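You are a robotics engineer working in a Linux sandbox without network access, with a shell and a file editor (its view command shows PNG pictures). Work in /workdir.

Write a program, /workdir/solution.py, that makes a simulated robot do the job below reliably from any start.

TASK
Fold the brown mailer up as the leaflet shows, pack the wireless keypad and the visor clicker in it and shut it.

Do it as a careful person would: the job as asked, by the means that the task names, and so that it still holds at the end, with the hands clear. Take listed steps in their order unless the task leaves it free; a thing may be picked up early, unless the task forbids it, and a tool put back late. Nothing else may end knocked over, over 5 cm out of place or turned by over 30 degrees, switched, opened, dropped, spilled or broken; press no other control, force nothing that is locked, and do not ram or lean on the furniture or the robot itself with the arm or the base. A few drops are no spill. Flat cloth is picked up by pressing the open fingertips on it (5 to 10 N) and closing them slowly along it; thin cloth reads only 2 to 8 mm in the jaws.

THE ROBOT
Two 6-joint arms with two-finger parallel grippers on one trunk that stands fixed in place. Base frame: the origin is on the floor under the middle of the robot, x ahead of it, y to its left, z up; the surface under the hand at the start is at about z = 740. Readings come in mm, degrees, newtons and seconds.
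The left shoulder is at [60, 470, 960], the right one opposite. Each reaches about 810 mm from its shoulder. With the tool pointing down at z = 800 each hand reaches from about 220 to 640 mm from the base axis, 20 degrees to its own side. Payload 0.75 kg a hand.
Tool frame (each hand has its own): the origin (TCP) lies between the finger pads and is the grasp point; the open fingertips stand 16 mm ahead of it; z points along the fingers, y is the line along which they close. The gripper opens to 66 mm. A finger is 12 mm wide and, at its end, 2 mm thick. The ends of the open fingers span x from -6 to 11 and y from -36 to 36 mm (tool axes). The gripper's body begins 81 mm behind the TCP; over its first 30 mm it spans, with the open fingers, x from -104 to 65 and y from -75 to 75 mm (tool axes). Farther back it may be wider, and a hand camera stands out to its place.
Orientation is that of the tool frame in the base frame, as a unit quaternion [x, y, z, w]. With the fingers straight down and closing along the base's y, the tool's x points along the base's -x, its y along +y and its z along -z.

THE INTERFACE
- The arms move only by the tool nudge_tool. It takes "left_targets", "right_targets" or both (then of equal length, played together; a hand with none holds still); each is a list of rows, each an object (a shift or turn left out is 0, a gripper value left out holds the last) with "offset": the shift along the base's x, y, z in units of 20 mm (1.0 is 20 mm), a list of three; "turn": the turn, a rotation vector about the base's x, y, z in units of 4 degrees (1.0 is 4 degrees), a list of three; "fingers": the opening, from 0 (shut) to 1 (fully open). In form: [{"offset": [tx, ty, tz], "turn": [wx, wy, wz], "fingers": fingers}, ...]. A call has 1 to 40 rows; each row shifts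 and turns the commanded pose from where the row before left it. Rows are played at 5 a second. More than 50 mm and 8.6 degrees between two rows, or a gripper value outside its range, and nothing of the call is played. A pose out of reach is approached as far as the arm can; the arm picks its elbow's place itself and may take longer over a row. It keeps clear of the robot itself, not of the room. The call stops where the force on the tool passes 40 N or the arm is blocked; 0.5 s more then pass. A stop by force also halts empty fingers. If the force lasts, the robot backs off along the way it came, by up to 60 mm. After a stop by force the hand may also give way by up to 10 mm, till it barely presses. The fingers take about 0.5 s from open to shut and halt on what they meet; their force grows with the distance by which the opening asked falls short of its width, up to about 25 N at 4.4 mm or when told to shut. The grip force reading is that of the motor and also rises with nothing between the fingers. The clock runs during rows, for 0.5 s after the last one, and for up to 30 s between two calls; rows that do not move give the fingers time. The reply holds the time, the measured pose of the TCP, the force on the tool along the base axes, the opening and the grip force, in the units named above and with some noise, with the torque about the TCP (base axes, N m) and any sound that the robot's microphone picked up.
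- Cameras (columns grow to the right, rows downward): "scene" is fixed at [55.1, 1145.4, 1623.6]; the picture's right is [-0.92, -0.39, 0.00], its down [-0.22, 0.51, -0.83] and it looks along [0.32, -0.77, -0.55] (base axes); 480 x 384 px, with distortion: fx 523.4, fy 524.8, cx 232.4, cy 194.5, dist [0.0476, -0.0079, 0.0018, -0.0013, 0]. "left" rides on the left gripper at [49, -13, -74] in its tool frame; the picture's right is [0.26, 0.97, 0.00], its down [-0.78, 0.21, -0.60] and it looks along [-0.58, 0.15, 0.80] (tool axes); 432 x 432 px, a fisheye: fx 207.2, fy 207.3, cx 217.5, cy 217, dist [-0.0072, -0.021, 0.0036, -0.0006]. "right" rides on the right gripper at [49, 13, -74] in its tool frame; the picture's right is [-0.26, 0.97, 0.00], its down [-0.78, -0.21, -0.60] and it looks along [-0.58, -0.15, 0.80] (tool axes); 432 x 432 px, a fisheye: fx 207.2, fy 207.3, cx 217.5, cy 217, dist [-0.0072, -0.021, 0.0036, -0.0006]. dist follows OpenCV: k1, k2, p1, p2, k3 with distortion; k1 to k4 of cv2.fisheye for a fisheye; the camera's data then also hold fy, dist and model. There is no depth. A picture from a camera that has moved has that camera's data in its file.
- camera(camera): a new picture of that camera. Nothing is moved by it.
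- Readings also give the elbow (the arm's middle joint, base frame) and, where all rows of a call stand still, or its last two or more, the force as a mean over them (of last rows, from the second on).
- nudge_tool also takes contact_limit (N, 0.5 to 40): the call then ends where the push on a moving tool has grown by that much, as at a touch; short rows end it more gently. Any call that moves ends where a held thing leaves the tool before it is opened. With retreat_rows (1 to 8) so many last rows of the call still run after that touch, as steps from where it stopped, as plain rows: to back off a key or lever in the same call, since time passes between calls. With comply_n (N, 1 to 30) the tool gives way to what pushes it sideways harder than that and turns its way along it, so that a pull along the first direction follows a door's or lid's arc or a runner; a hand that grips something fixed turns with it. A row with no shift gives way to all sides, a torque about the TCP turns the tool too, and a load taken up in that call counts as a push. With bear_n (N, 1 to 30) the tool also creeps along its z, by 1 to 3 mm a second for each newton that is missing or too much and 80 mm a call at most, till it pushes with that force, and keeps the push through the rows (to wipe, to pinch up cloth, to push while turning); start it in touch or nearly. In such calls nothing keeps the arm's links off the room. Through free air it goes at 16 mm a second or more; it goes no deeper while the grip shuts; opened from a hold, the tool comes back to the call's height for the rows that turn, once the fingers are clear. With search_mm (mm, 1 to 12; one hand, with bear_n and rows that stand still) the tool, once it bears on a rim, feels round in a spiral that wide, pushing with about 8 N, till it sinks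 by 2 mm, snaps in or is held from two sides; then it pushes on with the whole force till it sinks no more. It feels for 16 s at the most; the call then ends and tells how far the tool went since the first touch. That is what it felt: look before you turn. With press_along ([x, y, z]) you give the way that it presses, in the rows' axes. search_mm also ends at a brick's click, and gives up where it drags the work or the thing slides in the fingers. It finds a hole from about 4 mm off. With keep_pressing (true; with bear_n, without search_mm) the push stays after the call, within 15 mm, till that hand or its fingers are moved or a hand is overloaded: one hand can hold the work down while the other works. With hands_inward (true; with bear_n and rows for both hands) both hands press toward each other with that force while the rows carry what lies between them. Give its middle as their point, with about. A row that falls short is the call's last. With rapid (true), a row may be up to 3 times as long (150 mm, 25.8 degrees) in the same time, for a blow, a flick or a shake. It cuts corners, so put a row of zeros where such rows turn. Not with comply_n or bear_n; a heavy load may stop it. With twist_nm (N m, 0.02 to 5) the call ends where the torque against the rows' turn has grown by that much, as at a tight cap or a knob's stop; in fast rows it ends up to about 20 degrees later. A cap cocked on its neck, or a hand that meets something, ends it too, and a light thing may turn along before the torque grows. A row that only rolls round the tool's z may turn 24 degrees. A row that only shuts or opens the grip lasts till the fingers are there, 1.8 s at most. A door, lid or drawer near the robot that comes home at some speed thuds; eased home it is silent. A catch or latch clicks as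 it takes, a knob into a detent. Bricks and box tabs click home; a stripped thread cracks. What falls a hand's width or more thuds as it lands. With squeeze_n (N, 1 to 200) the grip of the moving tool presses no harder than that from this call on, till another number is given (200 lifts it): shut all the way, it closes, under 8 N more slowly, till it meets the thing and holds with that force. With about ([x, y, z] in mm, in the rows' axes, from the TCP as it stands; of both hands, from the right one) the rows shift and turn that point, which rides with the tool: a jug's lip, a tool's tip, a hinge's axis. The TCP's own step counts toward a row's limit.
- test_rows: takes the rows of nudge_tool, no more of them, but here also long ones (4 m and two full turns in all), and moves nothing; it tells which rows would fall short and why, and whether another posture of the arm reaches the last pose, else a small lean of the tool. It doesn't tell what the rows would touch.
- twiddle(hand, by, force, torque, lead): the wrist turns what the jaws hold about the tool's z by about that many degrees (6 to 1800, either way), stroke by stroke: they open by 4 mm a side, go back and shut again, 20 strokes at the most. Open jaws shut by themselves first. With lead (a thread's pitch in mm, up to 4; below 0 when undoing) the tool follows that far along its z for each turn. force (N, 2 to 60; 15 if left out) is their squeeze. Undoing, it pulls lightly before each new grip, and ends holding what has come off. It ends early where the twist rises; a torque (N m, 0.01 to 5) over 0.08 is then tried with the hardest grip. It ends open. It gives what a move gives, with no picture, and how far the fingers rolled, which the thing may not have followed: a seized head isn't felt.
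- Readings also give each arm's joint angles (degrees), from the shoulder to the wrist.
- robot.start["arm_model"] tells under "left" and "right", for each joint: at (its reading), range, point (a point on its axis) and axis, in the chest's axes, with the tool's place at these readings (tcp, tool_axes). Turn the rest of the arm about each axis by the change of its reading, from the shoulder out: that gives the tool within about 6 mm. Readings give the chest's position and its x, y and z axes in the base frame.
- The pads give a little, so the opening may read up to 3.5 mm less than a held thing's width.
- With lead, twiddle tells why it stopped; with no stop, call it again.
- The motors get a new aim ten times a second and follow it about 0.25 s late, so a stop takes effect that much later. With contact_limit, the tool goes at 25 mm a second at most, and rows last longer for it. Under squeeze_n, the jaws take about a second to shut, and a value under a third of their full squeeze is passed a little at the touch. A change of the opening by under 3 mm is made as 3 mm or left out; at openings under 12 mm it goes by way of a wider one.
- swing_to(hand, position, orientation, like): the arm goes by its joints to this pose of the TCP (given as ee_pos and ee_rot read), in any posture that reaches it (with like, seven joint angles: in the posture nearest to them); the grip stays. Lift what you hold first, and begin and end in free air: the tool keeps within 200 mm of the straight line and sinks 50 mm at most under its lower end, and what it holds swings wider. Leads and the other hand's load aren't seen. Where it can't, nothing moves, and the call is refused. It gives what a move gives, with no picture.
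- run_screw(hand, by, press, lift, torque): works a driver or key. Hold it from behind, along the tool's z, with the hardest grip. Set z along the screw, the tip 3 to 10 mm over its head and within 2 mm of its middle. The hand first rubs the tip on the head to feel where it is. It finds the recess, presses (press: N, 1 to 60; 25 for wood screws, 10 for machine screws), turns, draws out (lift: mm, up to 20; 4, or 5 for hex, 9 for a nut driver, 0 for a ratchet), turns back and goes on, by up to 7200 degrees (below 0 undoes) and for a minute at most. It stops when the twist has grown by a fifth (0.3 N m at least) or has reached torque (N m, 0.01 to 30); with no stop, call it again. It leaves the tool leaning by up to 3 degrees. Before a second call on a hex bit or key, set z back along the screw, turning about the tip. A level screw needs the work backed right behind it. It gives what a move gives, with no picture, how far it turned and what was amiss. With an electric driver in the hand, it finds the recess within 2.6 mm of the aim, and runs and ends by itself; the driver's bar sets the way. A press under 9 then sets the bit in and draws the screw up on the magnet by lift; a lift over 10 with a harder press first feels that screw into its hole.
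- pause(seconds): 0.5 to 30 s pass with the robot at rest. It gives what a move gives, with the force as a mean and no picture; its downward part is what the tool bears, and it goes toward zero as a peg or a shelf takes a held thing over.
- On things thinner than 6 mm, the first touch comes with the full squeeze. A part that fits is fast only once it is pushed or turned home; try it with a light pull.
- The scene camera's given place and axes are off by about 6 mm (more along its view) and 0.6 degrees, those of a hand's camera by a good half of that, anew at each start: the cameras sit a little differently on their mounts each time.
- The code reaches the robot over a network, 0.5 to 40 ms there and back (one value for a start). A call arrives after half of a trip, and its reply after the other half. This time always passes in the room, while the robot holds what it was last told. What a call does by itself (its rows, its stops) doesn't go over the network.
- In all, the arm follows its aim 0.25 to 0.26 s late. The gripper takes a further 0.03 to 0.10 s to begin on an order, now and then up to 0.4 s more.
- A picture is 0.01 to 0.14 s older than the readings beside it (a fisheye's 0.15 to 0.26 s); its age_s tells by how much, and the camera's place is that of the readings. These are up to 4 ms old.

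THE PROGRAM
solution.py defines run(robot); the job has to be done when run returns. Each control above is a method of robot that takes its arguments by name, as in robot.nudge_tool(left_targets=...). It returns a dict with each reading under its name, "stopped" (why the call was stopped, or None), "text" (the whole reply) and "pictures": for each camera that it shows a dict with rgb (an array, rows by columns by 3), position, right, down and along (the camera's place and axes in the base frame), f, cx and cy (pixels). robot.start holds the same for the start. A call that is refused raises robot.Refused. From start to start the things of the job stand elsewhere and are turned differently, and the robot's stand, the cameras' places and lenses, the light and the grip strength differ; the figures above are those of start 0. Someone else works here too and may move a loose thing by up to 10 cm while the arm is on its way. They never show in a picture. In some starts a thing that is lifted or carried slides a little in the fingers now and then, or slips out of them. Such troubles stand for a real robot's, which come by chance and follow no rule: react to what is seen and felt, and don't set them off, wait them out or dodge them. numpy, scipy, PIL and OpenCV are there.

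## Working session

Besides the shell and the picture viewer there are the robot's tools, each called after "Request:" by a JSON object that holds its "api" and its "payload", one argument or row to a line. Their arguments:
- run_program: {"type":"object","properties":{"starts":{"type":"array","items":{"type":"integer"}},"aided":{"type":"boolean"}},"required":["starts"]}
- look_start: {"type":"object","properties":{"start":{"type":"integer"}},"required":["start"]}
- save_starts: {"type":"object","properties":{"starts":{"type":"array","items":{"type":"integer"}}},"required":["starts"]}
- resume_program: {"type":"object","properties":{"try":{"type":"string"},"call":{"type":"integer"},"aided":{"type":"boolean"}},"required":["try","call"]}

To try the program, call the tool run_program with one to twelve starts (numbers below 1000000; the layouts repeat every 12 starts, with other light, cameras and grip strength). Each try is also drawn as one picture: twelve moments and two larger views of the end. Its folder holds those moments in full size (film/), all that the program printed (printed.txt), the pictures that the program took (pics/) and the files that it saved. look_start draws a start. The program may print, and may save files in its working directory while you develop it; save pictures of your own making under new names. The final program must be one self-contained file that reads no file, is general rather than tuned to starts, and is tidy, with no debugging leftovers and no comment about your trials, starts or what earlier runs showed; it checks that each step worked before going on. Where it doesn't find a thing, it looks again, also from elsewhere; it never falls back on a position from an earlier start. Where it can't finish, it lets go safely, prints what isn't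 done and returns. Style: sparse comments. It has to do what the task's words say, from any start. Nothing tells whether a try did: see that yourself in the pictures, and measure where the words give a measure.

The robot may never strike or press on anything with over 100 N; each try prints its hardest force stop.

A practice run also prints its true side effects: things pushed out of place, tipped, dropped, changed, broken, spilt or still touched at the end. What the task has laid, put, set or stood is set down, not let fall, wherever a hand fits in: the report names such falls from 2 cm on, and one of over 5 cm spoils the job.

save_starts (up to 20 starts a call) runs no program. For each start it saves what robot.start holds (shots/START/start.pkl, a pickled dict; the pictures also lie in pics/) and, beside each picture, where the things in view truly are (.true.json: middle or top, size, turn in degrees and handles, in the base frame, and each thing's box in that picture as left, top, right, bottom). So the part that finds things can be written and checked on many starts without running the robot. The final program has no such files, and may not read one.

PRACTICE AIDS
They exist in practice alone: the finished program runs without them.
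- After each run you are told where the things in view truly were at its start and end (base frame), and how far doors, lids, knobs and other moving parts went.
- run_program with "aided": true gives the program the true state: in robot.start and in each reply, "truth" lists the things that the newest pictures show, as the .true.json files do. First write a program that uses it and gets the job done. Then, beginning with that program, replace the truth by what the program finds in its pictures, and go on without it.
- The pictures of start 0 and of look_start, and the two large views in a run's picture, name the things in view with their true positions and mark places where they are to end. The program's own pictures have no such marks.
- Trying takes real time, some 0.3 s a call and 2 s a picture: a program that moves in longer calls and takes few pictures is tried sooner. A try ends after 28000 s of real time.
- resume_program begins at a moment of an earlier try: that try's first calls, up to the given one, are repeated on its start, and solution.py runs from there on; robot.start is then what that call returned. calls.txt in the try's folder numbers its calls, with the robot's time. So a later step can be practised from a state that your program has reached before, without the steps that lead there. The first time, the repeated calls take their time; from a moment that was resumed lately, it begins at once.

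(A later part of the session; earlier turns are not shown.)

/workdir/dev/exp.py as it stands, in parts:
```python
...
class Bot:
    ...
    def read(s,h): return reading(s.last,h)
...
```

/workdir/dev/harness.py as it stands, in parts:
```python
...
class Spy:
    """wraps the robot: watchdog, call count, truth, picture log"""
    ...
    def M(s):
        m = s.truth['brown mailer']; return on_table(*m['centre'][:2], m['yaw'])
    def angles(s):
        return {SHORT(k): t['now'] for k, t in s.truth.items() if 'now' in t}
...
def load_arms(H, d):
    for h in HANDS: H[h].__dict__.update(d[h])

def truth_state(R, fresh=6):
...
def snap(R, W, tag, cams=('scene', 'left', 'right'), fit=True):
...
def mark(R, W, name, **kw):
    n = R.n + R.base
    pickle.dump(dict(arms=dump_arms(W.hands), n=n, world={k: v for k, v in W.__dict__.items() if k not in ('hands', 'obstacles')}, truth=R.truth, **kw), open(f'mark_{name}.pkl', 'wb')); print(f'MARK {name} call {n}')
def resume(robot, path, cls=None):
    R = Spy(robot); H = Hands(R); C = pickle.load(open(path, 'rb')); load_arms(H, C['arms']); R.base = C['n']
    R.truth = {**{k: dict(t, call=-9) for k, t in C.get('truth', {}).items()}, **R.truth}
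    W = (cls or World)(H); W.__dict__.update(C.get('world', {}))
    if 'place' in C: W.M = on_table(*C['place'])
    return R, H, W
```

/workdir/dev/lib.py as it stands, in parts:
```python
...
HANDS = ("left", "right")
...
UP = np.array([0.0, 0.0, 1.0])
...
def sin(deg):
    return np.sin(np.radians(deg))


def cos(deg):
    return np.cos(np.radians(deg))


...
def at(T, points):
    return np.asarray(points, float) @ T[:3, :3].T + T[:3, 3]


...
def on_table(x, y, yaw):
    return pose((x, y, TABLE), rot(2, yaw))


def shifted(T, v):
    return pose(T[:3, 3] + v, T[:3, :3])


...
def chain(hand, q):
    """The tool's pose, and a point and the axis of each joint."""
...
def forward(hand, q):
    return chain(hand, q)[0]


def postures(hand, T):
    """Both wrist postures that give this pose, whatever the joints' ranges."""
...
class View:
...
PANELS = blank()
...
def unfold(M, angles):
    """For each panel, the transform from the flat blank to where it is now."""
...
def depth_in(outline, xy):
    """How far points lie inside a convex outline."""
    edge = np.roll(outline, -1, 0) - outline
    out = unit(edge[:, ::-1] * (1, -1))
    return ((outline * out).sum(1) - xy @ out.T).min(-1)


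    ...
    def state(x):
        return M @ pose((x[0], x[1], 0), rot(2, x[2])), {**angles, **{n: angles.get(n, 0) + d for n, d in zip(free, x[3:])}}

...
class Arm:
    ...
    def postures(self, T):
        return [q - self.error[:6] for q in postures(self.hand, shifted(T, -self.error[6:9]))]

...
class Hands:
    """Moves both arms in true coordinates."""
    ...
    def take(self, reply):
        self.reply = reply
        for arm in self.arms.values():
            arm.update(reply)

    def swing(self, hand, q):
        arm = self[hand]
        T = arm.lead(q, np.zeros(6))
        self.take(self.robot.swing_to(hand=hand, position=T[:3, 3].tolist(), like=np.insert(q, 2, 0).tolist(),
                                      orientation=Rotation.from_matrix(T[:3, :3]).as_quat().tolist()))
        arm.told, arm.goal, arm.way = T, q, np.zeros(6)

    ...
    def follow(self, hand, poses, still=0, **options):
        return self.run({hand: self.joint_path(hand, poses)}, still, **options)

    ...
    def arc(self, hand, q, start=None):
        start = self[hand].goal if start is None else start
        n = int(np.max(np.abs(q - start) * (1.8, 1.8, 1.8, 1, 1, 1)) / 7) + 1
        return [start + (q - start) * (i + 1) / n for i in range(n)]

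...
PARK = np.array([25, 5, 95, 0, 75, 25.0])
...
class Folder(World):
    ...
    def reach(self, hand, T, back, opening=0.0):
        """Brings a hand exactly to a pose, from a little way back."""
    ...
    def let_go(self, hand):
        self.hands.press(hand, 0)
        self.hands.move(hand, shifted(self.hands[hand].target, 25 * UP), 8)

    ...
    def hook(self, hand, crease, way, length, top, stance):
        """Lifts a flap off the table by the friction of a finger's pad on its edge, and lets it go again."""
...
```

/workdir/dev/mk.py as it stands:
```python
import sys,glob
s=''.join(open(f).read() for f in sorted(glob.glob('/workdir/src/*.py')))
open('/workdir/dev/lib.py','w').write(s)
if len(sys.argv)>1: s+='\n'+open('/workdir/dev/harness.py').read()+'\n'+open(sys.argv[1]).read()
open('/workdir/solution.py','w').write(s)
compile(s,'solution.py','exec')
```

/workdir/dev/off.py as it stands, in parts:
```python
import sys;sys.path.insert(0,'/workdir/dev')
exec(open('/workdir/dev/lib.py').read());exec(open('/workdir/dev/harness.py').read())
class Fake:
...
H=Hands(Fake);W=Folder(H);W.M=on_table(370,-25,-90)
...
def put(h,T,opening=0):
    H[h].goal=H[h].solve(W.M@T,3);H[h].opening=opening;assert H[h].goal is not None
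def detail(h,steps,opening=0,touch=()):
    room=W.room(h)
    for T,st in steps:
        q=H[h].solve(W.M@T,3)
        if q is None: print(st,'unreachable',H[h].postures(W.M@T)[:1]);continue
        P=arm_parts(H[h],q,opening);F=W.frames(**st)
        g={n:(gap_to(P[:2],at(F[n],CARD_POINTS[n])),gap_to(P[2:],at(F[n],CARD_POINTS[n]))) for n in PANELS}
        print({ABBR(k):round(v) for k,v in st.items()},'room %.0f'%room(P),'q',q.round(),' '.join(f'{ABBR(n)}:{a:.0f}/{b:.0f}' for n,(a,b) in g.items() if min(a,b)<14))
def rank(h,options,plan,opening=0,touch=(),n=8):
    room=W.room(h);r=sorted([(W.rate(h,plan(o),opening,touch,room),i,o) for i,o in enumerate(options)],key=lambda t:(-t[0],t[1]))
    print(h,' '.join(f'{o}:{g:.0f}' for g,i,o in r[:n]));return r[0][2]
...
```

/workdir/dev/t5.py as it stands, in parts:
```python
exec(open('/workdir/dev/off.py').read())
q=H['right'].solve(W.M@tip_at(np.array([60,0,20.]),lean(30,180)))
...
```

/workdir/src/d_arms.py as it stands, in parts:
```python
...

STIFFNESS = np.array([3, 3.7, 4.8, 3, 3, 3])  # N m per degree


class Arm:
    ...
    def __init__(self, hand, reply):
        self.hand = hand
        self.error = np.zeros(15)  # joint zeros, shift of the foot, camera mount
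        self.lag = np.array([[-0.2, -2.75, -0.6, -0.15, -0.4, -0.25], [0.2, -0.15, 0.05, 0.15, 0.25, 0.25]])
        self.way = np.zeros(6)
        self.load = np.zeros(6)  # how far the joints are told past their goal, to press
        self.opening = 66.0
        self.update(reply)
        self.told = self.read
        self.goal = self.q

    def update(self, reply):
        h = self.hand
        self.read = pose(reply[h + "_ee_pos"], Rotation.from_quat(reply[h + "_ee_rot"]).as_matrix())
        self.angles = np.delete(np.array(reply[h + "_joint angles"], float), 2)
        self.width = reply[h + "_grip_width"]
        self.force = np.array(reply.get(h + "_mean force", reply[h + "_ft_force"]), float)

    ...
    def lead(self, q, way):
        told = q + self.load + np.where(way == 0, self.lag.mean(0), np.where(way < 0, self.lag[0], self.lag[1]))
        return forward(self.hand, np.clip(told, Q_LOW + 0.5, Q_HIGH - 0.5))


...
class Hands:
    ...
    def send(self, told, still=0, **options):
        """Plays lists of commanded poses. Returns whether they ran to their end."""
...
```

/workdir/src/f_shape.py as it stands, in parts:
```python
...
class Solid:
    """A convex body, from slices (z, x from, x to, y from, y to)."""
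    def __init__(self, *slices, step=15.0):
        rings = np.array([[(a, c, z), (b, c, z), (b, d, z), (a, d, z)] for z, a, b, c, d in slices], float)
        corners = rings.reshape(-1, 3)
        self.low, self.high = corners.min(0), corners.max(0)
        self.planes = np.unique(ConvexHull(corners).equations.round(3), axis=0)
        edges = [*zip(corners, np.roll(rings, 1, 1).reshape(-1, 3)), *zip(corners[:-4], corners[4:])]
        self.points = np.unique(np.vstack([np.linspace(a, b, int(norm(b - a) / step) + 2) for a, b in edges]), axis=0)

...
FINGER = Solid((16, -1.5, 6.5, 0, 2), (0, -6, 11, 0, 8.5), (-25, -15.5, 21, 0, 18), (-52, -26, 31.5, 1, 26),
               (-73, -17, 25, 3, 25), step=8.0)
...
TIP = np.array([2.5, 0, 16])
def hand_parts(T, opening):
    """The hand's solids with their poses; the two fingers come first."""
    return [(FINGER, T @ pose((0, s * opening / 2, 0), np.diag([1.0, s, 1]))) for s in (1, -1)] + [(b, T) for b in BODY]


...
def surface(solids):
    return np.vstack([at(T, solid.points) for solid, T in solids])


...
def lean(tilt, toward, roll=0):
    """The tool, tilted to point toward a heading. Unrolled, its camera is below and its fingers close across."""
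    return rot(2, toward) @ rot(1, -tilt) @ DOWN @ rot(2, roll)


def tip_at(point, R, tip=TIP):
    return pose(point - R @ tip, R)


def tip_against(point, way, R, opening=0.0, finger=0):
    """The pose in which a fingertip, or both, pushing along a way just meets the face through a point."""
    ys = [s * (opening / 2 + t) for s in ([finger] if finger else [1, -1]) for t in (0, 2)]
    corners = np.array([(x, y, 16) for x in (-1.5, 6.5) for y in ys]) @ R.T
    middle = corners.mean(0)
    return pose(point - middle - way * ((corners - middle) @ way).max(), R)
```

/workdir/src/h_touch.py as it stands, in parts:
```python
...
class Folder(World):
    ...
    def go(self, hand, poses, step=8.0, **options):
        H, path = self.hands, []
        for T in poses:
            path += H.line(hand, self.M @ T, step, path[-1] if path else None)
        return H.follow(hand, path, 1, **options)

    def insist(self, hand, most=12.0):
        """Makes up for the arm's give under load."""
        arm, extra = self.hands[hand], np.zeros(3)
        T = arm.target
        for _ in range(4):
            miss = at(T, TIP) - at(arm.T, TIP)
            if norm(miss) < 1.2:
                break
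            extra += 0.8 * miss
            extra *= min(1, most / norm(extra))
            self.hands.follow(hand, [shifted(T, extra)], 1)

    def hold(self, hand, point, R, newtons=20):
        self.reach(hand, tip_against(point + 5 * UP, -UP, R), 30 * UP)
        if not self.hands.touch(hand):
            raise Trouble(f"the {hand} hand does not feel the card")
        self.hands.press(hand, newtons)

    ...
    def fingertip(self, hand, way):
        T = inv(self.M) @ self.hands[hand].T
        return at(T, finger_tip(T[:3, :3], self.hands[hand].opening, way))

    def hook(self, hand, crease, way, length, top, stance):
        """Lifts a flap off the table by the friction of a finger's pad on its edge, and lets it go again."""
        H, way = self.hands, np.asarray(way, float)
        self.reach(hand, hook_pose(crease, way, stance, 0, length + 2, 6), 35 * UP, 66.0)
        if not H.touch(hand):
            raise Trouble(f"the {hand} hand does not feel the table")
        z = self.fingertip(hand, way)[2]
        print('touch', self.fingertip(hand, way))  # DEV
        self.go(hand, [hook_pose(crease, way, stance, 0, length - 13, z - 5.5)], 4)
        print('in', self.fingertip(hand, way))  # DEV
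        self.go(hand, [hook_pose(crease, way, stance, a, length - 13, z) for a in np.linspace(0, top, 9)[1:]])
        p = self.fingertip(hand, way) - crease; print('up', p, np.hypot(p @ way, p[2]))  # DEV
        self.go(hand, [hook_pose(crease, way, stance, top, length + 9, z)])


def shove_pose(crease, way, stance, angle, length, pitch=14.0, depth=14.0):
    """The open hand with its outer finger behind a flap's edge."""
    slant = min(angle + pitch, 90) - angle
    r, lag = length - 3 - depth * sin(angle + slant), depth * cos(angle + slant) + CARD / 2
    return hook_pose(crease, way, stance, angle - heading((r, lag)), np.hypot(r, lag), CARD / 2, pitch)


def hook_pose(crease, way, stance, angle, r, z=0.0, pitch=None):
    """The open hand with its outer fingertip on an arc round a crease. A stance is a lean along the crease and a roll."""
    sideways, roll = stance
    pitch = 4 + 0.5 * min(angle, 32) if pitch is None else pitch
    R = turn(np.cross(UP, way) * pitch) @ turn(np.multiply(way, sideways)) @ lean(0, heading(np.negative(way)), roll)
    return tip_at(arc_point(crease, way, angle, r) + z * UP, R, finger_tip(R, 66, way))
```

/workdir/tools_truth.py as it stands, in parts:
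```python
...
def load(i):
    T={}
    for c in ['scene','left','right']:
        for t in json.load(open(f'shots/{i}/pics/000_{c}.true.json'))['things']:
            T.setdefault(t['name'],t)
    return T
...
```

```bash
cd /workdir && python3 - <<'EOF'
s=open('src/h_touch.py').read()
a=s.index('    def insist(');b=s.index('    def hold(')
s=s[:a]+'''    def insist(self, hand, way, most=14.0):
        """Makes up for the arm's give in a push along a way."""
        arm, extra, way = self.hands[hand], 0.0, self.M[:3, :3] @ way
        T = arm.target
        for _ in range(5):
            miss = (at(T, TIP) - at(arm.T, TIP)) @ way
            if miss < 0.7 or extra >= most:
                break
            extra = min(extra + miss, most)
            self.hands.follow(hand, [shifted(T, extra * way)], 1)
        print('insist', round(extra, 1), round(miss, 1))  # DEV

'''+s[b:]
a=s.index("        self.go(hand, [hook_pose(crease, way, stance, a, length - 13");b=s.index('def shove_pose')
s=s[:a]+'''        self.go(hand, [shifted(hook_pose(crease, way, stance, a, length - 2, z), -11 * way) for a in np.linspace(0, top, 9)[1:]])
        p = self.fingertip(hand, way) - crease; print('up', p, np.hypot(p @ way, p[2]))  # DEV
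        self.go(hand, [hook_pose(crease, way, stance, top, length + 7, z)])


FINGERS = surface([(Solid(*FINGER.slices, step=2.0), T) for _, T in hand_parts(np.eye(4), 0)[:2]])


def behind(angles, name, xy, R):
    """The pose in which the shut fingers, their tip at a place of the blank, meet a panel's outer face."""
    F = unfold(np.eye(4), angles)[name]
    T = tip_at(at(F, (*xy, 0)), R)
    P = at(inv(F) @ T, FINGERS)
    return shifted(T, -F[:3, 2] * P[depth_in(PANELS[name][3], P[:, :2]) > 0, 2].max(initial=0))


'''+s[b:]
open('src/h_touch.py','w').write(s)
s=open('src/f_shape.py').read()
s=s.replace("        corners = rings.reshape(-1, 3)\n","        self.slices, corners = slices, rings.reshape(-1, 3)\n")
open('src/f_shape.py','w').write(s)
EOF
python3 dev/mk.py; cat > dev/t6.py <<'EOF'
exec(open('/workdir/dev/off.py').read())
W.M=on_table(378,-25,-90)
put('left',tip_against(np.array([60,-40,3.]),-UP,lean(42,60,-120)))
c,w=(104,56.5,0),(0,1,0)
plan=lambda st:[(hook_pose(c,w,st,a,r),{'back':b}) for a,r,b in ((0,60,0),(25,56,20),(45,56,40),(45,65,15))]
o=rank('right',list(product((0,15,-15,30,-30,40,-40),(90,-90))),plan,66,('back','right back ear','right wing'));detail('right',plan(o),66)
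def plan(o):
    return [(behind({'back':a},'back',(79 if a<30 else 70,106),lean(*o)),{'back':a,'right back ear':30}) for a in (20,45,70,90,110)]
o=rank('right',list(product((45,55,62),(165,180,195,210),(0,30,-30,180))),plan,0,('back','right back ear'));detail('right',plan(o),0)
for T,_ in plan(o): print(at(T,TIP))
H['right'].goal=PARK
o=rank('left',list(product((20,35,45,55),(-20,0,20,40,60),(0,180,150,-150,120,-120,30,-30,90,-90,60,-60))),lambda o:[(tip_against(np.array([50,-108,3.]),-UP,lean(*o)),{'back':a}) for a in (120,130,137)],0,('front',))
EOF
timeout 300 python3 dev/t6.py
```

```text
right (0, -90):5 (0, 90):5 (15, 90):4 (15, -90):4 (30, -90):4 (30, 90):4 (40, 90):4 (40, -90):4
{'back': 0} room 30 q [ 39.  52.  67.   3.  65. 128.] floor:12/30 back:14/30 Rbe:2/30 Router:3/30 Rwing:7/30
{'back': 20} room 30 q [ 37.  56.  52.  10.  85. 125.] back:14/30 Rbe:3/30 Rwing:9/30
{'back': 40} room 30 q [ 37.  56.  51.  12.  90. 125.] back:13/30 lid:11/9 Rbe:2/30 Rwing:4/8
{'back': 15} room 30 q [ 36.  57.  48.  12.  92. 125.] 
right (62, 180, 0):-7 (55, 195, 0):-7 (62, 195, 0):-7 (55, 195, 30):-8 (55, 180, 0):-8 (62, 180, -30):-9 (62, 165, 0):-9 (55, 180, 30):-9
{'back': 20, 'Rbe': 30} room -5 q [  23.   54.   89.   89.   55. -136.] back:-0/30 lid:8/30 Rbe:-10/27 Rwing:2/24
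{'back': 45, 'Rbe': 30} room 9 q [  24.   52.   88.   88.   54. -134.] back:1/30 lid:8/30 Rbe:-1/21 Rwing:-9/9
{'back': 70, 'Rbe': 30} room 30 q [  25.   47.   95.   90.   53. -135.] back:-0/30 lid:3/30 Rbe:1/30 Rwing:-6/7
{'back': 90, 'Rbe': 30} room 30 q [  26.   43.  100.   92.   53. -138.] back:0/30 lid:3/30 Rbe:1/30 Rwing:-10/7
{'back': 110, 'Rbe': 30} room 30 q [  27.   42.  105.   95.   52. -141.] back:2/30 lid:5/30 Rbe:1/30 Rwing:-1/10
[ 79.  107.4   6.5]
[ 70.  108.3  19.7]
[70.  87.2 43. ]
[70.  66.5 51. ]
[70.  47.5 50.9]
left (55, 0, -120):-9 (20, 40, 90):-9 (20, 20, 90):-11 (45, 0, 150):-11 (55, 0, 60):-12 (45, 0, -150):-15 (20, 40, 60):-15 (45, 0, 180):-16
```

```bash
cd /workdir && cat > dev/t6.py <<'EOF'
exec(open('/workdir/dev/off.py').read())
W.M=on_table(378,-25,-90)
for top,x,y in ((128,-20,-35),(128,-40,-30),(124,-20,-35),(124,10,-35)):
    print(top,x,y,end=' ')
    rank('left',list(product((38,42,46,50),(30,40,50,60,70),(0,-15,-30,-45,180,-150,-120,-100,30))),lambda o:[(tip_against(np.array([x,y,3.]),-UP,lean(*o)),{'back':a}) for a in (top-10,top)],0,('floor','front'),4)
for a,x in ((18,80),(30,77),(45,74),(60,72),(75,72),(90,72),(110,72),(128,72)):
    print(a,end=' ')
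    rank('right',list(product((95,100,105),(45,55,62,70),(160,170,180,195,210),(0,20,40))),lambda o:[(behind({'back':a},'back',(x,o[0]),lean(*o[1:])),{'back':a,'right back ear':30})],0,('back','right back ear'),5)
EOF
timeout 300 python3 dev/t6.py
```

```text
128 -20 -35 left (50, 70, -100):1 (50, 60, -100):1 (50, 60, -120):1 (46, 70, -100):-0
128 -40 -30 left (46, 70, -45):9 (42, 70, -45):6 (50, 60, -30):3 (50, 70, -100):1
124 -20 -35 left (46, 70, -100):8 (50, 50, 30):5 (46, 70, -120):5 (46, 60, -100):5
124 10 -35 left (46, 70, -100):8 (50, 50, 30):5 (46, 70, -120):5 (50, 50, -120):5
18 right (95, 45, 180, 0):11 (100, 45, 180, 0):7 (100, 45, 170, 0):7 (105, 45, 170, 40):5 (95, 45, 180, 20):5
30 right (95, 55, 180, 0):6 (95, 45, 170, 40):5 (100, 55, 170, 0):4 (105, 55, 170, 40):3 (105, 45, 160, 40):3
45 right (95, 55, 170, 40):5 (95, 55, 160, 40):5 (95, 55, 170, 20):4 (100, 55, 160, 40):4 (100, 55, 160, 20):4
60 right (95, 62, 170, 20):5 (100, 70, 180, 0):5 (95, 62, 160, 40):4 (95, 62, 160, 0):4 (95, 62, 160, 20):4
75 right (95, 70, 210, 0):9 (95, 70, 195, 0):8 (100, 70, 210, 40):8 (105, 70, 210, 40):7 (95, 70, 210, 40):5
90 right (100, 70, 210, 40):12 (95, 70, 210, 0):11 (105, 70, 210, 40):10 (100, 70, 195, 40):10 (100, 70, 210, 20):10
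110 right (95, 62, 210, 20):16 (95, 62, 210, 40):16 (100, 62, 210, 40):15 (95, 62, 210, 0):14 (100, 70, 195, 20):14
128 right (95, 55, 210, 40):21 (95, 62, 210, 20):20 (95, 55, 210, 20):19 (95, 45, 210, 40):18 (95, 62, 210, 40):18
```

```bash
cd /workdir && cat > dev/e5.py <<'EOF'
def wall(a):
    t,hd,ro,x=[np.interp(a,(18,30,45,60,75,90,110,128),v) for v in ((48,56,62,68,70,70,62,58),(180,178,178,182,200,210,210,210),(0,0,0,0,10,20,20,20),(79,77,74,72,72,72,72,72))]
    return behind({'back':a},'back',(x,98),lean(t,hd,ro))
def run(robot):
    R,H,W=resume(robot,'/workdir/runs/019_start55/mark_held.pkl',Folder)
    W.let_go('left');W.hold('left',np.array([45,-35,3.]),lean(46,70,-100),24);print(state(W,'left'))
    snap(R,W,'held');mark(R,W,'held')
    c,w,st=(104,56.5,0),(0,1,0),(15,90)
    for k in range(2):
        W.hook('right',c,w,58,48,st);snap(R,W,'hooked');a0=W.angles['back']
        if a0>13: break
    mark(R,W,'hooked')
    T=wall(a0);T[2,3]+=max(0,3.5-at(T,TIP)[2]);print(at(T,TIP))
    W.reach('right',shifted(T,(50,0,0)),(20,0,30));W.go('right',[T],5);print(state(W,'right'));snap(R,W,'under')
    for lo,hi in ((a0,45),(45,85),(85,123)):
        W.go('right',[wall(a) for a in np.linspace(lo,hi,6)[1:]]);print(state(W,'right'));snap(R,W,f'a{hi}')
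    W.insist('right',np.array([0,-sin(123),cos(123)]));R.pause(seconds=8);snap(R,W,'over')
    W.go('right',[wall(a) for a in range(115,59,-10)]+[shifted(wall(60),(50,10,0))]);snap(R,W,'back')
    mark(R,W,'back')
EOF
python3 dev/mk.py dev/e5.py
```

```text
(no output)
```

Request:
{"api": "resume_program", "payload": {
  "try": "019_start55",
  "call": 89,
  "aided": true
}}

```text
start 55: the program ran to its end; ended at 241 s after 79 calls; force stops 1, the hardest at 40 N; side effects: wj mailer is still touched; wj keypad is still touched; picture: runs/024_start55/film.png
truly, at the start (base frame, mm): brown mailer middle [315.0, 5.0, 741.0], turned -84.0 degrees; wireless keypad middle [530.0, -281.0, 749.0], turned -144.0 degrees; brown mailer inside top [319.0, 5.0, 743.0], turned -84.0 degrees; visor clicker middle [429.0, 254.0, 748.0], turned 108.0 degrees; brown mailer right back ear middle [411.0, -96.0, 741.0], turned to 0.0 degrees (shut 90.0, open 0.0); brown mailer right wall top middle [330.0, -148.0, 741.0], turned to 0.0 degrees (shut 90.0, open 0.0); brown mailer right inner wall middle [333.0, -181.0, 741.0], turned to 0.0 degrees (shut 90.0, open 0.0); brown mailer right outer wall middle [327.0, -114.0, 741.0], turned to -0.0 degrees (shut 90.0, open 0.0); brown mailer right lid wing middle [497.0, -77.0, 741.0], turned to 0.0 degrees (shut 90.0, open 0.0); brown mailer right front ear middle [240.0, -113.0, 741.0], turned to -0.0 degrees (shut 90.0, open 0.0); brown mailer back wall middle [401.0, 13.0, 741.0], turned to -0.0 degrees (shut 90.0, open 0.0); brown mailer lid middle [486.0, 22.0, 741.0], turned to -0.0 degrees (shut 90.0, open 0.0); brown mailer front wall middle [228.0, -4.0, 741.0], turned to 0.0 degrees (shut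 90.0, open 0.0); brown mailer left outer wall middle [303.0, 123.0, 741.0], turned to -0.0 degrees (shut 90.0, open 0.0); brown mailer left front ear middle [219.0, 105.0, 741.0], turned to -0.0 degrees (shut 90.0, open 0.0); brown mailer left wall top middle [300.0, 157.0, 741.0], turned to 0.0 degrees (shut 90.0, open 0.0)
truly, at the end (base frame, mm): brown mailer middle [370.0, -19.0, 741.0], turned -79.0 degrees; wireless keypad middle [534.0, -289.0, 749.0], turned -145.0 degrees; brown mailer inside top [374.0, -18.0, 743.0], turned -79.0 degrees; visor clicker middle [429.0, 254.0, 748.0], turned 108.0 degrees; brown mailer right back ear middle [475.0, -110.0, 742.0], turned to 0.0 degrees (shut 90.0, open 0.0); brown mailer front wall middle [285.0, -35.0, 742.0], turned to 0.2 degrees (shut 90.0, open 0.0); brown mailer right front ear middle [306.0, -142.0, 742.0], turned to 0.0 degrees (shut 90.0, open 0.0); brown mailer right lid wing middle [559.0, -84.0, 742.0], turned to 0.1 degrees (shut 90.0, open 0.0); brown mailer right outer wall middle [392.0, -135.0, 742.0], turned to 0.0 degrees (shut 90.0, open 0.0); brown mailer right wall top middle [399.0, -169.0, 742.0], turned to 0.6 degrees (shut 90.0, open 0.0); brown mailer right inner wall middle [405.0, -201.0, 742.0], turned to -0.0 degrees (shut 90.0, open 0.0); brown mailer back wall middle [456.0, -2.0, 741.0], turned to -0.0 degrees (shut 90.0, open 0.0); brown mailer left front ear middle [265.0, 73.0, 742.0], turned to 0.1 degrees (shut 90.0, open 0.0); brown mailer lid middle [539.0, 14.0, 742.0], turned to 0.0 degrees (shut 90.0, open 0.0); brown mailer left outer wall middle [348.0, 98.0, 742.0], turned to 0.3 degrees (shut 90.0, open 0.0); brown mailer left wall top middle [341.0, 132.0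, 742.0], turned to 0.3 degrees (shut 90.0, open 0.0)
truly, parts that move: brown mailer right back ear turns from 90 (shut) to 0 (open) degrees: 0 at the start, -0.3 to 0.2 on the way, 0 at the end; brown mailer right wall top turns from 90 (shut) to 0 (open) degrees: 0 at the start, 0 to 0.6 on the way, 0.6 at the end; brown mailer right inner wall turns from 90 (shut) to 0 (open) degrees: 0 at the start, 0 to 0 on the way, -0 at the end; brown mailer right outer wall turns from 90 (shut) to 0 (open) degrees: -0 at the start, -0 to -0 on the way, 0 at the end; brown mailer right lid wing turns from 90 (shut) to 0 (open) degrees: 0 at the start, 0 to 0.1 on the way, 0.1 at the end; brown mailer right front ear turns from 90 (shut) to 0 (open) degrees: -0 at the start, -0 to -0 on the way, 0 at the end; brown mailer back wall turns from 90 (shut) to 0 (open) degrees: -0 at the start, -0 to 0.6 on the way, -0 at the end; brown mailer lid turns from 90 (shut) to 0 (open) degrees: -0 at the start, -0 to 0.1 on the way, 0 at the end
l tip [ 46.8 -33.2   3.5] aim [ 46.5 -33.6   5. ] F [ 5.2  0.3 25.2] w 0.0
[17] held: box 376,-26,-89  | fit [-2.   1.5] 0.2 0.64
MARK held call 106
touch [104.1 117.    3.4]
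in [107.3 113.6   4.6]
up [ 1.1 29.1 42.7] 51.70450594705381
[32] hooked: box 375,-26,-89  | fit [-1.7  1.8] 0.1 0.80
touch [104.2 115.9   3.6]
in [106.6 114.2   4.8]
up [ 0.5 27.3 42.6] 50.55190070487652
[45] hooked: box 375,-26,-89  | fit [-1.5  1.2] 0.1 0.80
MARK hooked call 134
[79.  98.   3.5]
  [55] ODD stopped in row 6 (left hand): the force on the tool passed its limit at 40 N (the readings are from after the stop); the commanded pose is now the measured one
r tip [115.2 108.8   9. ] aim [115.2 108.8   9. ] F [-2.5  3.1  2.1] w 0.0
[58] under: box 372,-20,-82  | fit [-0.9  0.4] 0.1 0.56
r tip [75.8 97.6 10.9] aim [74.  99.8 16.8] F [-0.8  1.9  1.9] w 0.0
[62] a45: box 370,-19,-79  | fit [ 0.4 -0. ] 0.5 0.64
r tip [69.5 59.2 36.4] aim [72.  63.6 42.5] F [ 2.3 -7.3  3.8] w 0.0
[66] a85: box 370,-19,-79  | fit [-0.7  0.1] 0.3 0.64
r tip [68.9 41.7 41.4] aim [72.  37.8 38.8] F [-2.4  8.4 -3.4] w 0.0
[70] a123: box 370,-19,-79  | fit [-1.5  0.3] 0.1 0.67
insist 4.6 0.5
[75] over: box 370,-19,-79  | fit [-2.1  0.4] -0.1 0.62
[79] back: box 370,-19,-79  | fit [-1.1  0.2] 0.2 0.61
MARK back call 168
```

```bash
cd /workdir && cat > dev/e6.py <<'EOF'
def run(robot):
    R=Spy(robot);H=Hands(R);rng=np.random.default_rng(0);rows=[]
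    for h in HANDS:
        H[h].lag*=0;H.swing(h,H[h].angles+[0,-2,0,0,0,0])
    H.run({h:H.arc(h,PARK) for h in HANDS})
    for k in range(14):
        for _ in range(500):
            q=np.array([rng.uniform(5,35),rng.uniform(5,55),rng.uniform(40,120),rng.uniform(-60,60),rng.uniform(30,90),rng.uniform(-60,60)])
            T=forward('right',q)
            if 880<T[2,3]<1000 and T[1,3]<-190 and 300<T[0,3] and at(T,(0,0,-200))[2]>900: break
        q={'right':q,'left':q*[1,1,1,1,1,1]+[0,-25,0,0,0,0] if k%2 else q*[0,0,0,1,1,1]+[25,-5,90,0,0,0]}
        H.run({h:H.arc(h,q[h]) for h in HANDS})
        for s in (1,-1):
            d=np.array([3,5,4,5,4,5])*s*np.array([1,1,-1 if k%2 else 1,1,1,1])
            H.run({h:[q[h]-d] for h in HANDS},1);H.run({h:[q[h]-d*t for t in (.75,.5,.25,0)] for h in HANDS},1)
            for wait in (0,3):
                if wait: H.take(R.pause(seconds=wait))
                for h in HANDS:
                    a=H[h];qq=min(postures(h,a.read),key=lambda p:np.abs(p-a.angles).sum())
                    rows.append((h,k,wait,np.sign(d),q[h],qq,a.angles,np.array(H.reply.get(h+'_mean force',H.reply[h+'_ft_force'])),np.array(H.reply[h+'_moment'])))
    pickle.dump(rows,open('rows.pkl','wb'))
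EOF
python3 dev/mk.py dev/e6.py
```

```text
(no output)
```

Request:
{"api": "run_program", "payload": {
  "starts": [55,19],
  "aided": true
}}

```text
start 55: the program ran to its end; ended at 215 s after 101 calls; force stops 0; side effects: none; picture: runs/025_start55/film.png
truly, at the start (base frame, mm): brown mailer middle [315.0, 5.0, 741.0], turned -84.0 degrees; wireless keypad middle [530.0, -281.0, 749.0], turned -144.0 degrees; brown mailer inside top [319.0, 5.0, 743.0], turned -84.0 degrees; visor clicker middle [429.0, 254.0, 748.0], turned 108.0 degrees; brown mailer right back ear middle [411.0, -96.0, 741.0], turned to 0.0 degrees (shut 90.0, open 0.0); brown mailer right wall top middle [330.0, -148.0, 741.0], turned to 0.0 degrees (shut 90.0, open 0.0); brown mailer right inner wall middle [333.0, -181.0, 741.0], turned to 0.0 degrees (shut 90.0, open 0.0); brown mailer right outer wall middle [327.0, -114.0, 741.0], turned to -0.0 degrees (shut 90.0, open 0.0); brown mailer right lid wing middle [497.0, -77.0, 741.0], turned to 0.0 degrees (shut 90.0, open 0.0); brown mailer right front ear middle [240.0, -113.0, 741.0], turned to -0.0 degrees (shut 90.0, open 0.0); brown mailer back wall middle [401.0, 13.0, 741.0], turned to -0.0 degrees (shut 90.0, open 0.0); brown mailer lid middle [486.0, 22.0, 741.0], turned to -0.0 degrees (shut 90.0, open 0.0); brown mailer front wall middle [228.0, -4.0, 741.0], turned to 0.0 degrees (shut 90.0, open 0.0); brown mailer left outer wall middle [303.0, 123.0, 741.0], turned to -0.0 degrees (shut 90.0, open 0.0); brown mailer left front ear middle [219.0, 105.0, 741.0], turned to -0.0 degrees (shut 90.0, open 0.0); brown mailer left wall top middle [300.0, 157.0, 741.0], turned to 0.0 degrees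 (shut 90.0, open 0.0)
truly, at the end (base frame, mm): brown mailer middle [315.0, 5.0, 741.0], turned -84.0 degrees; wireless keypad middle [554.0, -365.0, 749.0], turned -148.0 degrees; brown mailer inside top [319.0, 5.0, 743.0], turned -84.0 degrees; visor clicker middle [429.0, 254.0, 748.0], turned 108.0 degrees; brown mailer right inner wall middle [333.0, -181.0, 741.0], turned to 0.0 degrees (shut 90.0, open 0.0); mailer leaflet middle [659.0, 360.0, 873.0], turned -89.0 degrees; brown mailer right wall top middle [330.0, -148.0, 741.0], turned to 0.0 degrees (shut 90.0, open 0.0); brown mailer right back ear middle [411.0, -96.0, 741.0], turned to 0.0 degrees (shut 90.0, open 0.0); brown mailer right outer wall middle [327.0, -114.0, 741.0], turned to -0.0 degrees (shut 90.0, open 0.0); brown mailer right lid wing middle [497.0, -77.0, 741.0], turned to 0.0 degrees (shut 90.0, open 0.0)
truly, parts that move: brown mailer right back ear turns from 90 (shut) to 0 (open) degrees: 0 at the start, 0 to 0 on the way, 0 at the end; brown mailer right wall top turns from 90 (shut) to 0 (open) degrees: 0 at the start, 0 to 0 on the way, 0 at the end; brown mailer right inner wall turns from 90 (shut) to 0 (open) degrees: 0 at the start, 0 to 0 on the way, 0 at the end; brown mailer right outer wall turns from 90 (shut) to 0 (open) degrees: -0 at the start, -0 to -0 on the way, -0 at the end; brown mailer right lid wing turns from 90 (shut) to 0 (open) degrees: 0 at the start, 0 to 0 on the way, 0 at the end; brown mailer right front ear turns from 90 (shut) to 0 (open) degrees: -0 at the start, -0 to -0 on the way, -0 at the end; brown mailer back wall turns from 90 (shut) to 0 (open) degrees: -0 at the start, -0 to -0 on the way, -0 at the end; brown mailer lid turns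 from 90 (shut) to 0 (open) degrees: -0 at the start, -0 to -0 on the way, -0 at the end

start 19: the program ran to its end; ended at 217 s after 101 calls; force stops 0; side effects: none; picture: runs/025_start19/film.png
truly, at the start (base frame, mm): brown mailer middle [315.0, 5.0, 741.0], turned -84.0 degrees; wireless keypad middle [530.0, -281.0, 749.0], turned -144.0 degrees; brown mailer inside top [319.0, 5.0, 743.0], turned -84.0 degrees; visor clicker middle [429.0, 254.0, 748.0], turned 108.0 degrees; brown mailer left back ear middle [389.0, 122.0, 741.0], turned to 0.0 degrees (shut 90.0, open 0.0); brown mailer left wall top middle [300.0, 157.0, 741.0], turned to 0.0 degrees (shut 90.0, open 0.0); brown mailer left inner wall middle [296.0, 190.0, 741.0], turned to 0.0 degrees (shut 90.0, open 0.0); brown mailer left outer wall middle [303.0, 123.0, 741.0], turned to -0.0 degrees (shut 90.0, open 0.0); brown mailer left lid wing middle [477.0, 121.0, 741.0], turned to 0.0 degrees (shut 90.0, open 0.0); brown mailer back wall middle [401.0, 13.0, 741.0], turned to -0.0 degrees (shut 90.0, open 0.0); brown mailer lid middle [486.0, 22.0, 741.0], turned to -0.0 degrees (shut 90.0, open 0.0); brown mailer left front ear middle [219.0, 105.0, 741.0], turned to -0.0 degrees (shut 90.0, open 0.0); brown mailer right wall top middle [330.0, -148.0, 741.0], turned to 0.0 degrees (shut 90.0, open 0.0); brown mailer right inner wall middle [333.0, -181.0, 741.0], turned to 0.0 degrees (shut 90.0, open 0.0); brown mailer right outer wall middle [327.0, -114.0, 741.0], turned to -0.0 degrees (shut 90.0, open 0.0); brown mailer right front ear middle [240.0, -113.0, 741.0], turned to -0.0 degrees (shut 90.0, open 0.0)
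truly, at the end (base frame, mm): brown mailer middle [315.0, 5.0, 741.0], turned -84.0 degrees; wireless keypad middle [530.0, -281.0, 749.0], turned -144.0 degrees; brown mailer inside top [319.0, 5.0, 743.0], turned -84.0 degrees; visor clicker middle [429.0, 254.0, 748.0], turned 108.0 degrees; brown mailer right inner wall middle [333.0, -181.0, 741.0], turned to 0.0 degrees (shut 90.0, open 0.0); mailer leaflet middle [659.0, 360.0, 873.0], turned -89.0 degrees; brown mailer right wall top middle [330.0, -148.0, 741.0], turned to 0.0 degrees (shut 90.0, open 0.0); brown mailer right back ear middle [411.0, -96.0, 741.0], turned to 0.0 degrees (shut 90.0, open 0.0); brown mailer right outer wall middle [327.0, -114.0, 741.0], turned to -0.0 degrees (shut 90.0, open 0.0); brown mailer right lid wing middle [497.0, -77.0, 741.0], turned to 0.0 degrees (shut 90.0, open 0.0)
truly, parts that move: brown mailer left back ear turns from 90 (shut) to 0 (open) degrees: 0 at the start, 0 to 0 on the way, 0 at the end; brown mailer left wall top turns from 90 (shut) to 0 (open) degrees: 0 at the start, 0 to 0 on the way, 0 at the end; brown mailer left inner wall turns from 90 (shut) to 0 (open) degrees: 0 at the start, 0 to 0 on the way, 0 at the end; brown mailer left outer wall turns from 90 (shut) to 0 (open) degrees: -0 at the start, -0 to -0 on the way, -0 at the end; brown mailer left lid wing turns from 90 (shut) to 0 (open) degrees: 0 at the start, 0 to 0 on the way, 0 at the end; brown mailer back wall turns from 90 (shut) to 0 (open) degrees: -0 at the start, -0 to -0 on the way, -0 at the end; brown mailer lid turns from 90 (shut) to 0 (open) degrees: -0 at the start, -0 to -0 on the way, -0 at the end; brown mailer left front ear turns from 90 (shut) to 0 (open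) degrees: -0 at the start, -0 to -0 on the way, -0 at the end
```

```bash
cd /workdir && cat > dev/t7.py <<'EOF'
exec(open('/workdir/dev/off.py').read())
np.set_printoptions(precision=2)
for st in (55,19):
  rows=pickle.load(open(f'/workdir/runs/025_start{st}/rows.pkl','rb'))
  for h in HANDS:
    R=[r for r in rows if r[0]==h];D=[];Tq=[];G=[]
    for r in R:
        T,P,A=chain(h,r[5]);tau=-(np.cross(A,T[:3,3]-P)@r[7]/1000+A@r[8]);Tq.append(tau);D.append(r[4]-r[5])
        m=[(P[1]+P[2])/2,P[3],P[4],at(T,(0,0,-110))];ms=[.9,.8,.2,.8];first=[1,2,3,5]
        G.append([sum(-9.81*mm*np.cross(A[j],p-P[j])[2]/1000 for p,mm,f in zip(m,ms,first) if j<=f) for j in range(6)])
    D=np.array(D);Tq=np.array(Tq);G=np.array(G);S=np.array([r[3] for r in R]);Wt=np.array([r[2] for r in R])
    print(st,h)
    for j in range(6):
        X=np.c_[D[:,j],np.ones(len(D)),G[:,j]];c=np.linalg.lstsq(X,Tq[:,j],rcond=None)[0]
        out=f' q{j+1} tau={c} rms {np.std(X@c-Tq[:,j]):.2f} G {G[:,j].min():.1f}..{G[:,j].max():.1f} |'
        for w in (0,3):
          for s in (1,-1):
            k=(Wt==w)&(S[:,j]==s);X=np.c_[np.ones(k.sum()),G[k,j]];c=np.linalg.lstsq(X,D[k,j],rcond=None)[0];out+=f' w{w}s{s} {c} {np.std(X@c-D[k,j]):.2f}'
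        print(out)
EOF
timeout 300 python3 dev/t7.py
```

```text
55 left
 q1 tau=[0.94 0.03 0.  ] rms 0.59 G 0.0..0.0 | w0s1 [0.04 0.  ] 0.10 w0s-1 [-0.2  0. ] 0.11 w3s1 [0. 0.] 0.12 w3s-1 [-0.16  0.  ] 0.11
 q2 tau=[0.51 0.04 0.03] rms 0.71 G 5.0..7.4 | w0s1 [ 0.44 -0.07] 0.13 w0s-1 [-0.11 -0.32] 0.16 w3s1 [ 0.15 -0.03] 0.13 w3s-1 [ 0.06 -0.33] 0.15
 q3 tau=[ 3.9   9.78 -1.68] rms 0.81 G 4.6..5.1 | w0s1 [ 0.53 -0.13] 0.16 w0s-1 [-5.28  0.93] 0.24 w3s1 [ 0.29 -0.1 ] 0.19 w3s-1 [-4.06  0.71] 0.23
 q4 tau=[ 0.43 -0.06  0.21] rms 0.26 G -0.4..0.5 | w0s1 [ 0.26 -0.46] 0.17 w0s-1 [-0.14 -0.64] 0.17 w3s1 [ 0.26 -0.52] 0.23 w3s-1 [-0.05 -0.74] 0.21
 q5 tau=[-1.57  0.24 -1.53] rms 0.87 G 0.1..0.5 | w0s1 [ 0.22 -0.47] 0.15 w0s-1 [-0.05 -1.57] 0.14 w3s1 [ 0.08 -0.07] 0.16 w3s-1 [-0.07 -1.27] 0.13
 q6 tau=[0.04 0.   0.  ] rms 0.04 G -0.0..0.0 | w0s1 [0.1 0. ] 0.25 w0s-1 [-0.06  0.  ] 0.23 w3s1 [ 0.05 -0.  ] 0.33 w3s-1 [-0.07  0.  ] 0.24
55 right
 q1 tau=[1.21 0.07 0.  ] rms 0.60 G 0.0..0.0 | w0s1 [0.08 0.  ] 0.11 w0s-1 [-0.26  0.  ] 0.08 w3s1 [0.02 0.  ] 0.10 w3s-1 [-0.23  0.  ] 0.09
 q2 tau=[ 0.57 -0.71  0.15] rms 0.69 G 6.3..10.4 | w0s1 [ 1.09 -0.17] 0.13 w0s-1 [-0.32 -0.27] 0.14 w3s1 [ 0.93 -0.16] 0.13 w3s-1 [-0.38 -0.24] 0.15
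 q3 tau=[ 2.71  5.46 -1.13] rms 1.08 G 3.9..4.6 | w0s1 [-1.97  0.49] 0.19 w0s-1 [-2.61  0.48] 0.34 w3s1 [-2.25  0.53] 0.19 w3s-1 [-1.34  0.22] 0.33
 q4 tau=[ 0.37 -0.    0.05] rms 0.25 G -0.4..0.5 | w0s1 [ 0.09 -0.39] 0.17 w0s-1 [-0.09 -0.86] 0.18 w3s1 [ 0.12 -0.42] 0.18 w3s-1 [-0.09 -0.75] 0.17
 q5 tau=[-1.28  0.07 -0.07] rms 0.86 G -0.2..0.3 | w0s1 [ 0.2  -0.65] 0.18 w0s-1 [-0.34  0.39] 0.27 w3s1 [ 0.09 -0.51] 0.16 w3s-1 [-0.26  0.43] 0.27
 q6 tau=[ 0.1  -0.01 -0.  ] rms 0.03 G -0.0..0.0 | w0s1 [ 0.24 -0.  ] 0.18 w0s-1 [-0.23  0.  ] 0.25 w3s1 [ 0.18 -0.  ] 0.19 w3s-1 [-0.23 -0.  ] 0.22
19 left
 q1 tau=[1.18 0.12 0.  ] rms 0.60 G 0.0..0.0 | w0s1 [0.04 0.  ] 0.14 w0s-1 [-0.27  0.  ] 0.13 w3s1 [0.01 0.  ] 0.13 w3s-1 [-0.23  0.  ] 0.13
 q2 tau=[ 0.57 -0.19  0.08] rms 0.74 G 5.0..7.4 | w0s1 [ 1.1 -0.2] 0.13 w0s-1 [ 0.15 -0.35] 0.12 w3s1 [ 0.68 -0.14] 0.12 w3s-1 [ 0.31 -0.37] 0.12
 q3 tau=[ 3.29 -4.    1.12] rms 0.89 G 4.6..5.1 | w0s1 [ 1.32 -0.28] 0.23 w0s-1 [ 1.08 -0.4 ] 0.24 w3s1 [ 1.93 -0.43] 0.25 w3s-1 [ 0.59 -0.26] 0.18
 q4 tau=[ 0.25 -0.06  0.08] rms 0.25 G -0.4..0.5 | w0s1 [ 0.37 -0.37] 0.24 w0s-1 [ 0.11 -0.74] 0.23 w3s1 [ 0.29 -0.46] 0.17 w3s-1 [ 0.11 -0.67] 0.22
 q5 tau=[-1.47 -0.12 -0.21] rms 0.85 G 0.1..0.5 | w0s1 [0.02 0.24] 0.22 w0s-1 [-0.41 -0.29] 0.23 w3s1 [-0.18  0.69] 0.16 w3s-1 [-0.31 -0.54] 0.21
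 q6 tau=[ 0.06  0.01 -0.  ] rms 0.03 G -0.0..0.0 | w0s1 [0.01 0.  ] 0.25 w0s-1 [-0.3  0. ] 0.33 w3s1 [0.03 0.  ] 0.19 w3s-1 [-0.3  0. ] 0.28
19 right
 q1 tau=[1.56 0.21 0.  ] rms 0.63 G 0.0..0.0 | w0s1 [0.03 0.  ] 0.10 w0s-1 [-0.28  0.  ] 0.13 w3s1 [-0.01  0.  ] 0.10 w3s-1 [-0.26  0.  ] 0.13
 q2 tau=[ 0.61 -0.02  0.07] rms 0.72 G 6.3..10.4 | w0s1 [ 0.65 -0.11] 0.14 w0s-1 [-0.1 -0.3] 0.16 w3s1 [ 0.46 -0.09] 0.14 w3s-1 [-0.22 -0.27] 0.16
 q3 tau=[ 2.9   2.98 -0.47] rms 1.20 G 3.9..4.6 | w0s1 [ 1.35 -0.33] 0.29 w0s-1 [-2.41  0.41] 0.27 w3s1 [ 1.55 -0.41] 0.30 w3s-1 [-1.5   0.24] 0.28
 q4 tau=[ 0.69 -0.07  0.29] rms 0.23 G -0.4..0.5 | w0s1 [ 0.22 -0.39] 0.16 w0s-1 [-0.06 -0.78] 0.17 w3s1 [ 0.2  -0.37] 0.15 w3s-1 [-0.02 -0.85] 0.15
 q5 tau=[-1.48  0.11 -0.61] rms 0.86 G -0.2..0.3 | w0s1 [ 0.35 -0.14] 0.14 w0s-1 [-0.31 -0.46] 0.20 w3s1 [ 0.3  -0.19] 0.17 w3s-1 [-0.27 -0.45] 0.17
 q6 tau=[ 0.09  0.01 -0.  ] rms 0.04 G -0.0..0.0 | w0s1 [0.12 0.  ] 0.23 w0s-1 [-0.3  0. ] 0.24 w3s1 [0.08 0.  ] 0.24 w3s-1 [-0.31  0.  ] 0.22
```

```bash
cd /workdir && python3 - <<'EOF'
s=open('src/d_arms.py').read()
s=s.replace("""        self.lag = np.array([[-0.2, -2.75, -0.6, -0.15, -0.4, -0.25], [0.2, -0.15, 0.05, 0.15, 0.25, 0.25]])
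""","""        self.lag = np.array([[-0.22, -0.1, -0.55, -0.05, -0.35, -0.25], [0.06, 0.8, 0.0, 0.2, 0.2, 0.15]])
""")
s=s.replace("""        told = q + self.load + np.where(way == 0, self.lag.mean(0), np.where(way < 0, self.lag[0], self.lag[1]))
""","""        T, points, axes = chain(self.hand, q)
        masses = ((0.9, 1, points[1:3].mean(0)), (0.8, 2, points[3]), (0.2, 3, points[4]), (0.8, 5, at(T, (0, 0, -110))))
        weight = sum(9.81e-3 * kg * np.cross(points - p, axes)[:, 2] * (np.arange(6) <= last) for kg, last, p in masses)
        lag = self.lag - SAG * np.negative(weight)
        told = q + self.load + np.where(way == 0, lag.mean(0), np.where(way < 0, lag[0], lag[1]))
""".replace("self.lag - SAG * np.negative(weight)","self.lag + SAG * weight"))
s=s.replace("STIFFNESS = np.array([3, 3.7, 4.8, 3, 3, 3])  # N m per degree\n","STIFFNESS = np.array([3, 3.7, 4.8, 3, 3, 3])  # N m per degree\nSAG = np.array([[0, 0.29, 0, 0.8, 0, 0], [0, 0.13, 0, 0.42, 0, 0]])  # degrees per N m of weight, each way\n")
open('src/d_arms.py','w').write(s)
s=open('dev/harness.py').read()
s=s.replace("    for h in HANDS: H[h].__dict__.update(d[h])\n","    for h in HANDS: H[h].__dict__.update({k: v for k, v in d[h].items() if k != 'lag' or v[0, 1] > -1.5})\n")
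open('dev/harness.py','w').write(s)
EOF
python3 dev/mk.py; python3 - <<'EOF'
exec(open('/workdir/dev/off.py').read())
np.set_printoptions(precision=2)
a=H['right'];q=np.array([50,45,80,60,60,0.])
for w in (1,-1): print(postures('right',a.lead(q,w*np.ones(6)))[0]-q)
T,P,A=chain('right',q);m=[(P[1]+P[2])/2,P[3],P[4],at(T,(0,0,-110))];ms=[.9,.8,.2,.8];first=[1,2,3,5]
print(np.array([sum(-9.81*mm*np.cross(A[j],p-P[j])[2]/1000 for p,mm,f in zip(m,ms,first) if j<=f) for j in range(6)]))
EOF
cat > dev/e6.py <<'EOF'
def run(robot):
    R,H,W=resume(robot,'/workdir/runs/019_start55/mark_held.pkl',Folder);h='right';rows=[]
    for p,RR in (((190,-110,0),lean(25,200,0)),((190,-110,0),lean(25,100,0))):
        W.hold(h,np.array(p,float),RR,20);a=H[h];T,P,A=chain(h,a.goal)
        for F in ((0,0,-10),(0,0,-24),(14,0,-24),(-14,0,-24),(0,14,-24),(0,-14,-24),(10,10,-24),(-10,-10,-24),(0,0,-24),(0,0,-5)):
            a.load=np.cross(A,at(T,TIP)-P)@np.array(F)/1000/STIFFNESS
            H.send({h:[a.lead(a.goal,np.zeros(6))]},4)
            qq=postures(h,a.read)[0];tau=-(np.cross(A,T[:3,3]-P)@a.force/1000+A@np.array(H.reply[h+'_moment']))
            rows.append((postures(h,a.told)[0]-qq,tau));print(F,a.force,at(a.T,TIP))
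        W.let_go(h)
    D,Tq=np.array(rows).transpose(1,0,2)
    for j in range(6):
        X=np.c_[D[:,j],np.arange(20)<10,np.arange(20)>=10];c=np.linalg.lstsq(X,Tq[:,j],rcond=None)[0];print(j+1,round(c[0],2),round(np.std(X@c-Tq[:,j]),2),round(np.std(Tq[:,j]),2))
EOF
python3 dev/mk.py dev/e6.py
```

```text
[ 0.06 -0.43 -0.    0.38  0.2   0.15]
[-0.22 -2.83 -0.55  0.3  -0.35 -0.25]
[ 0.    9.43  3.81 -0.43 -0.21 -0.  ]
```

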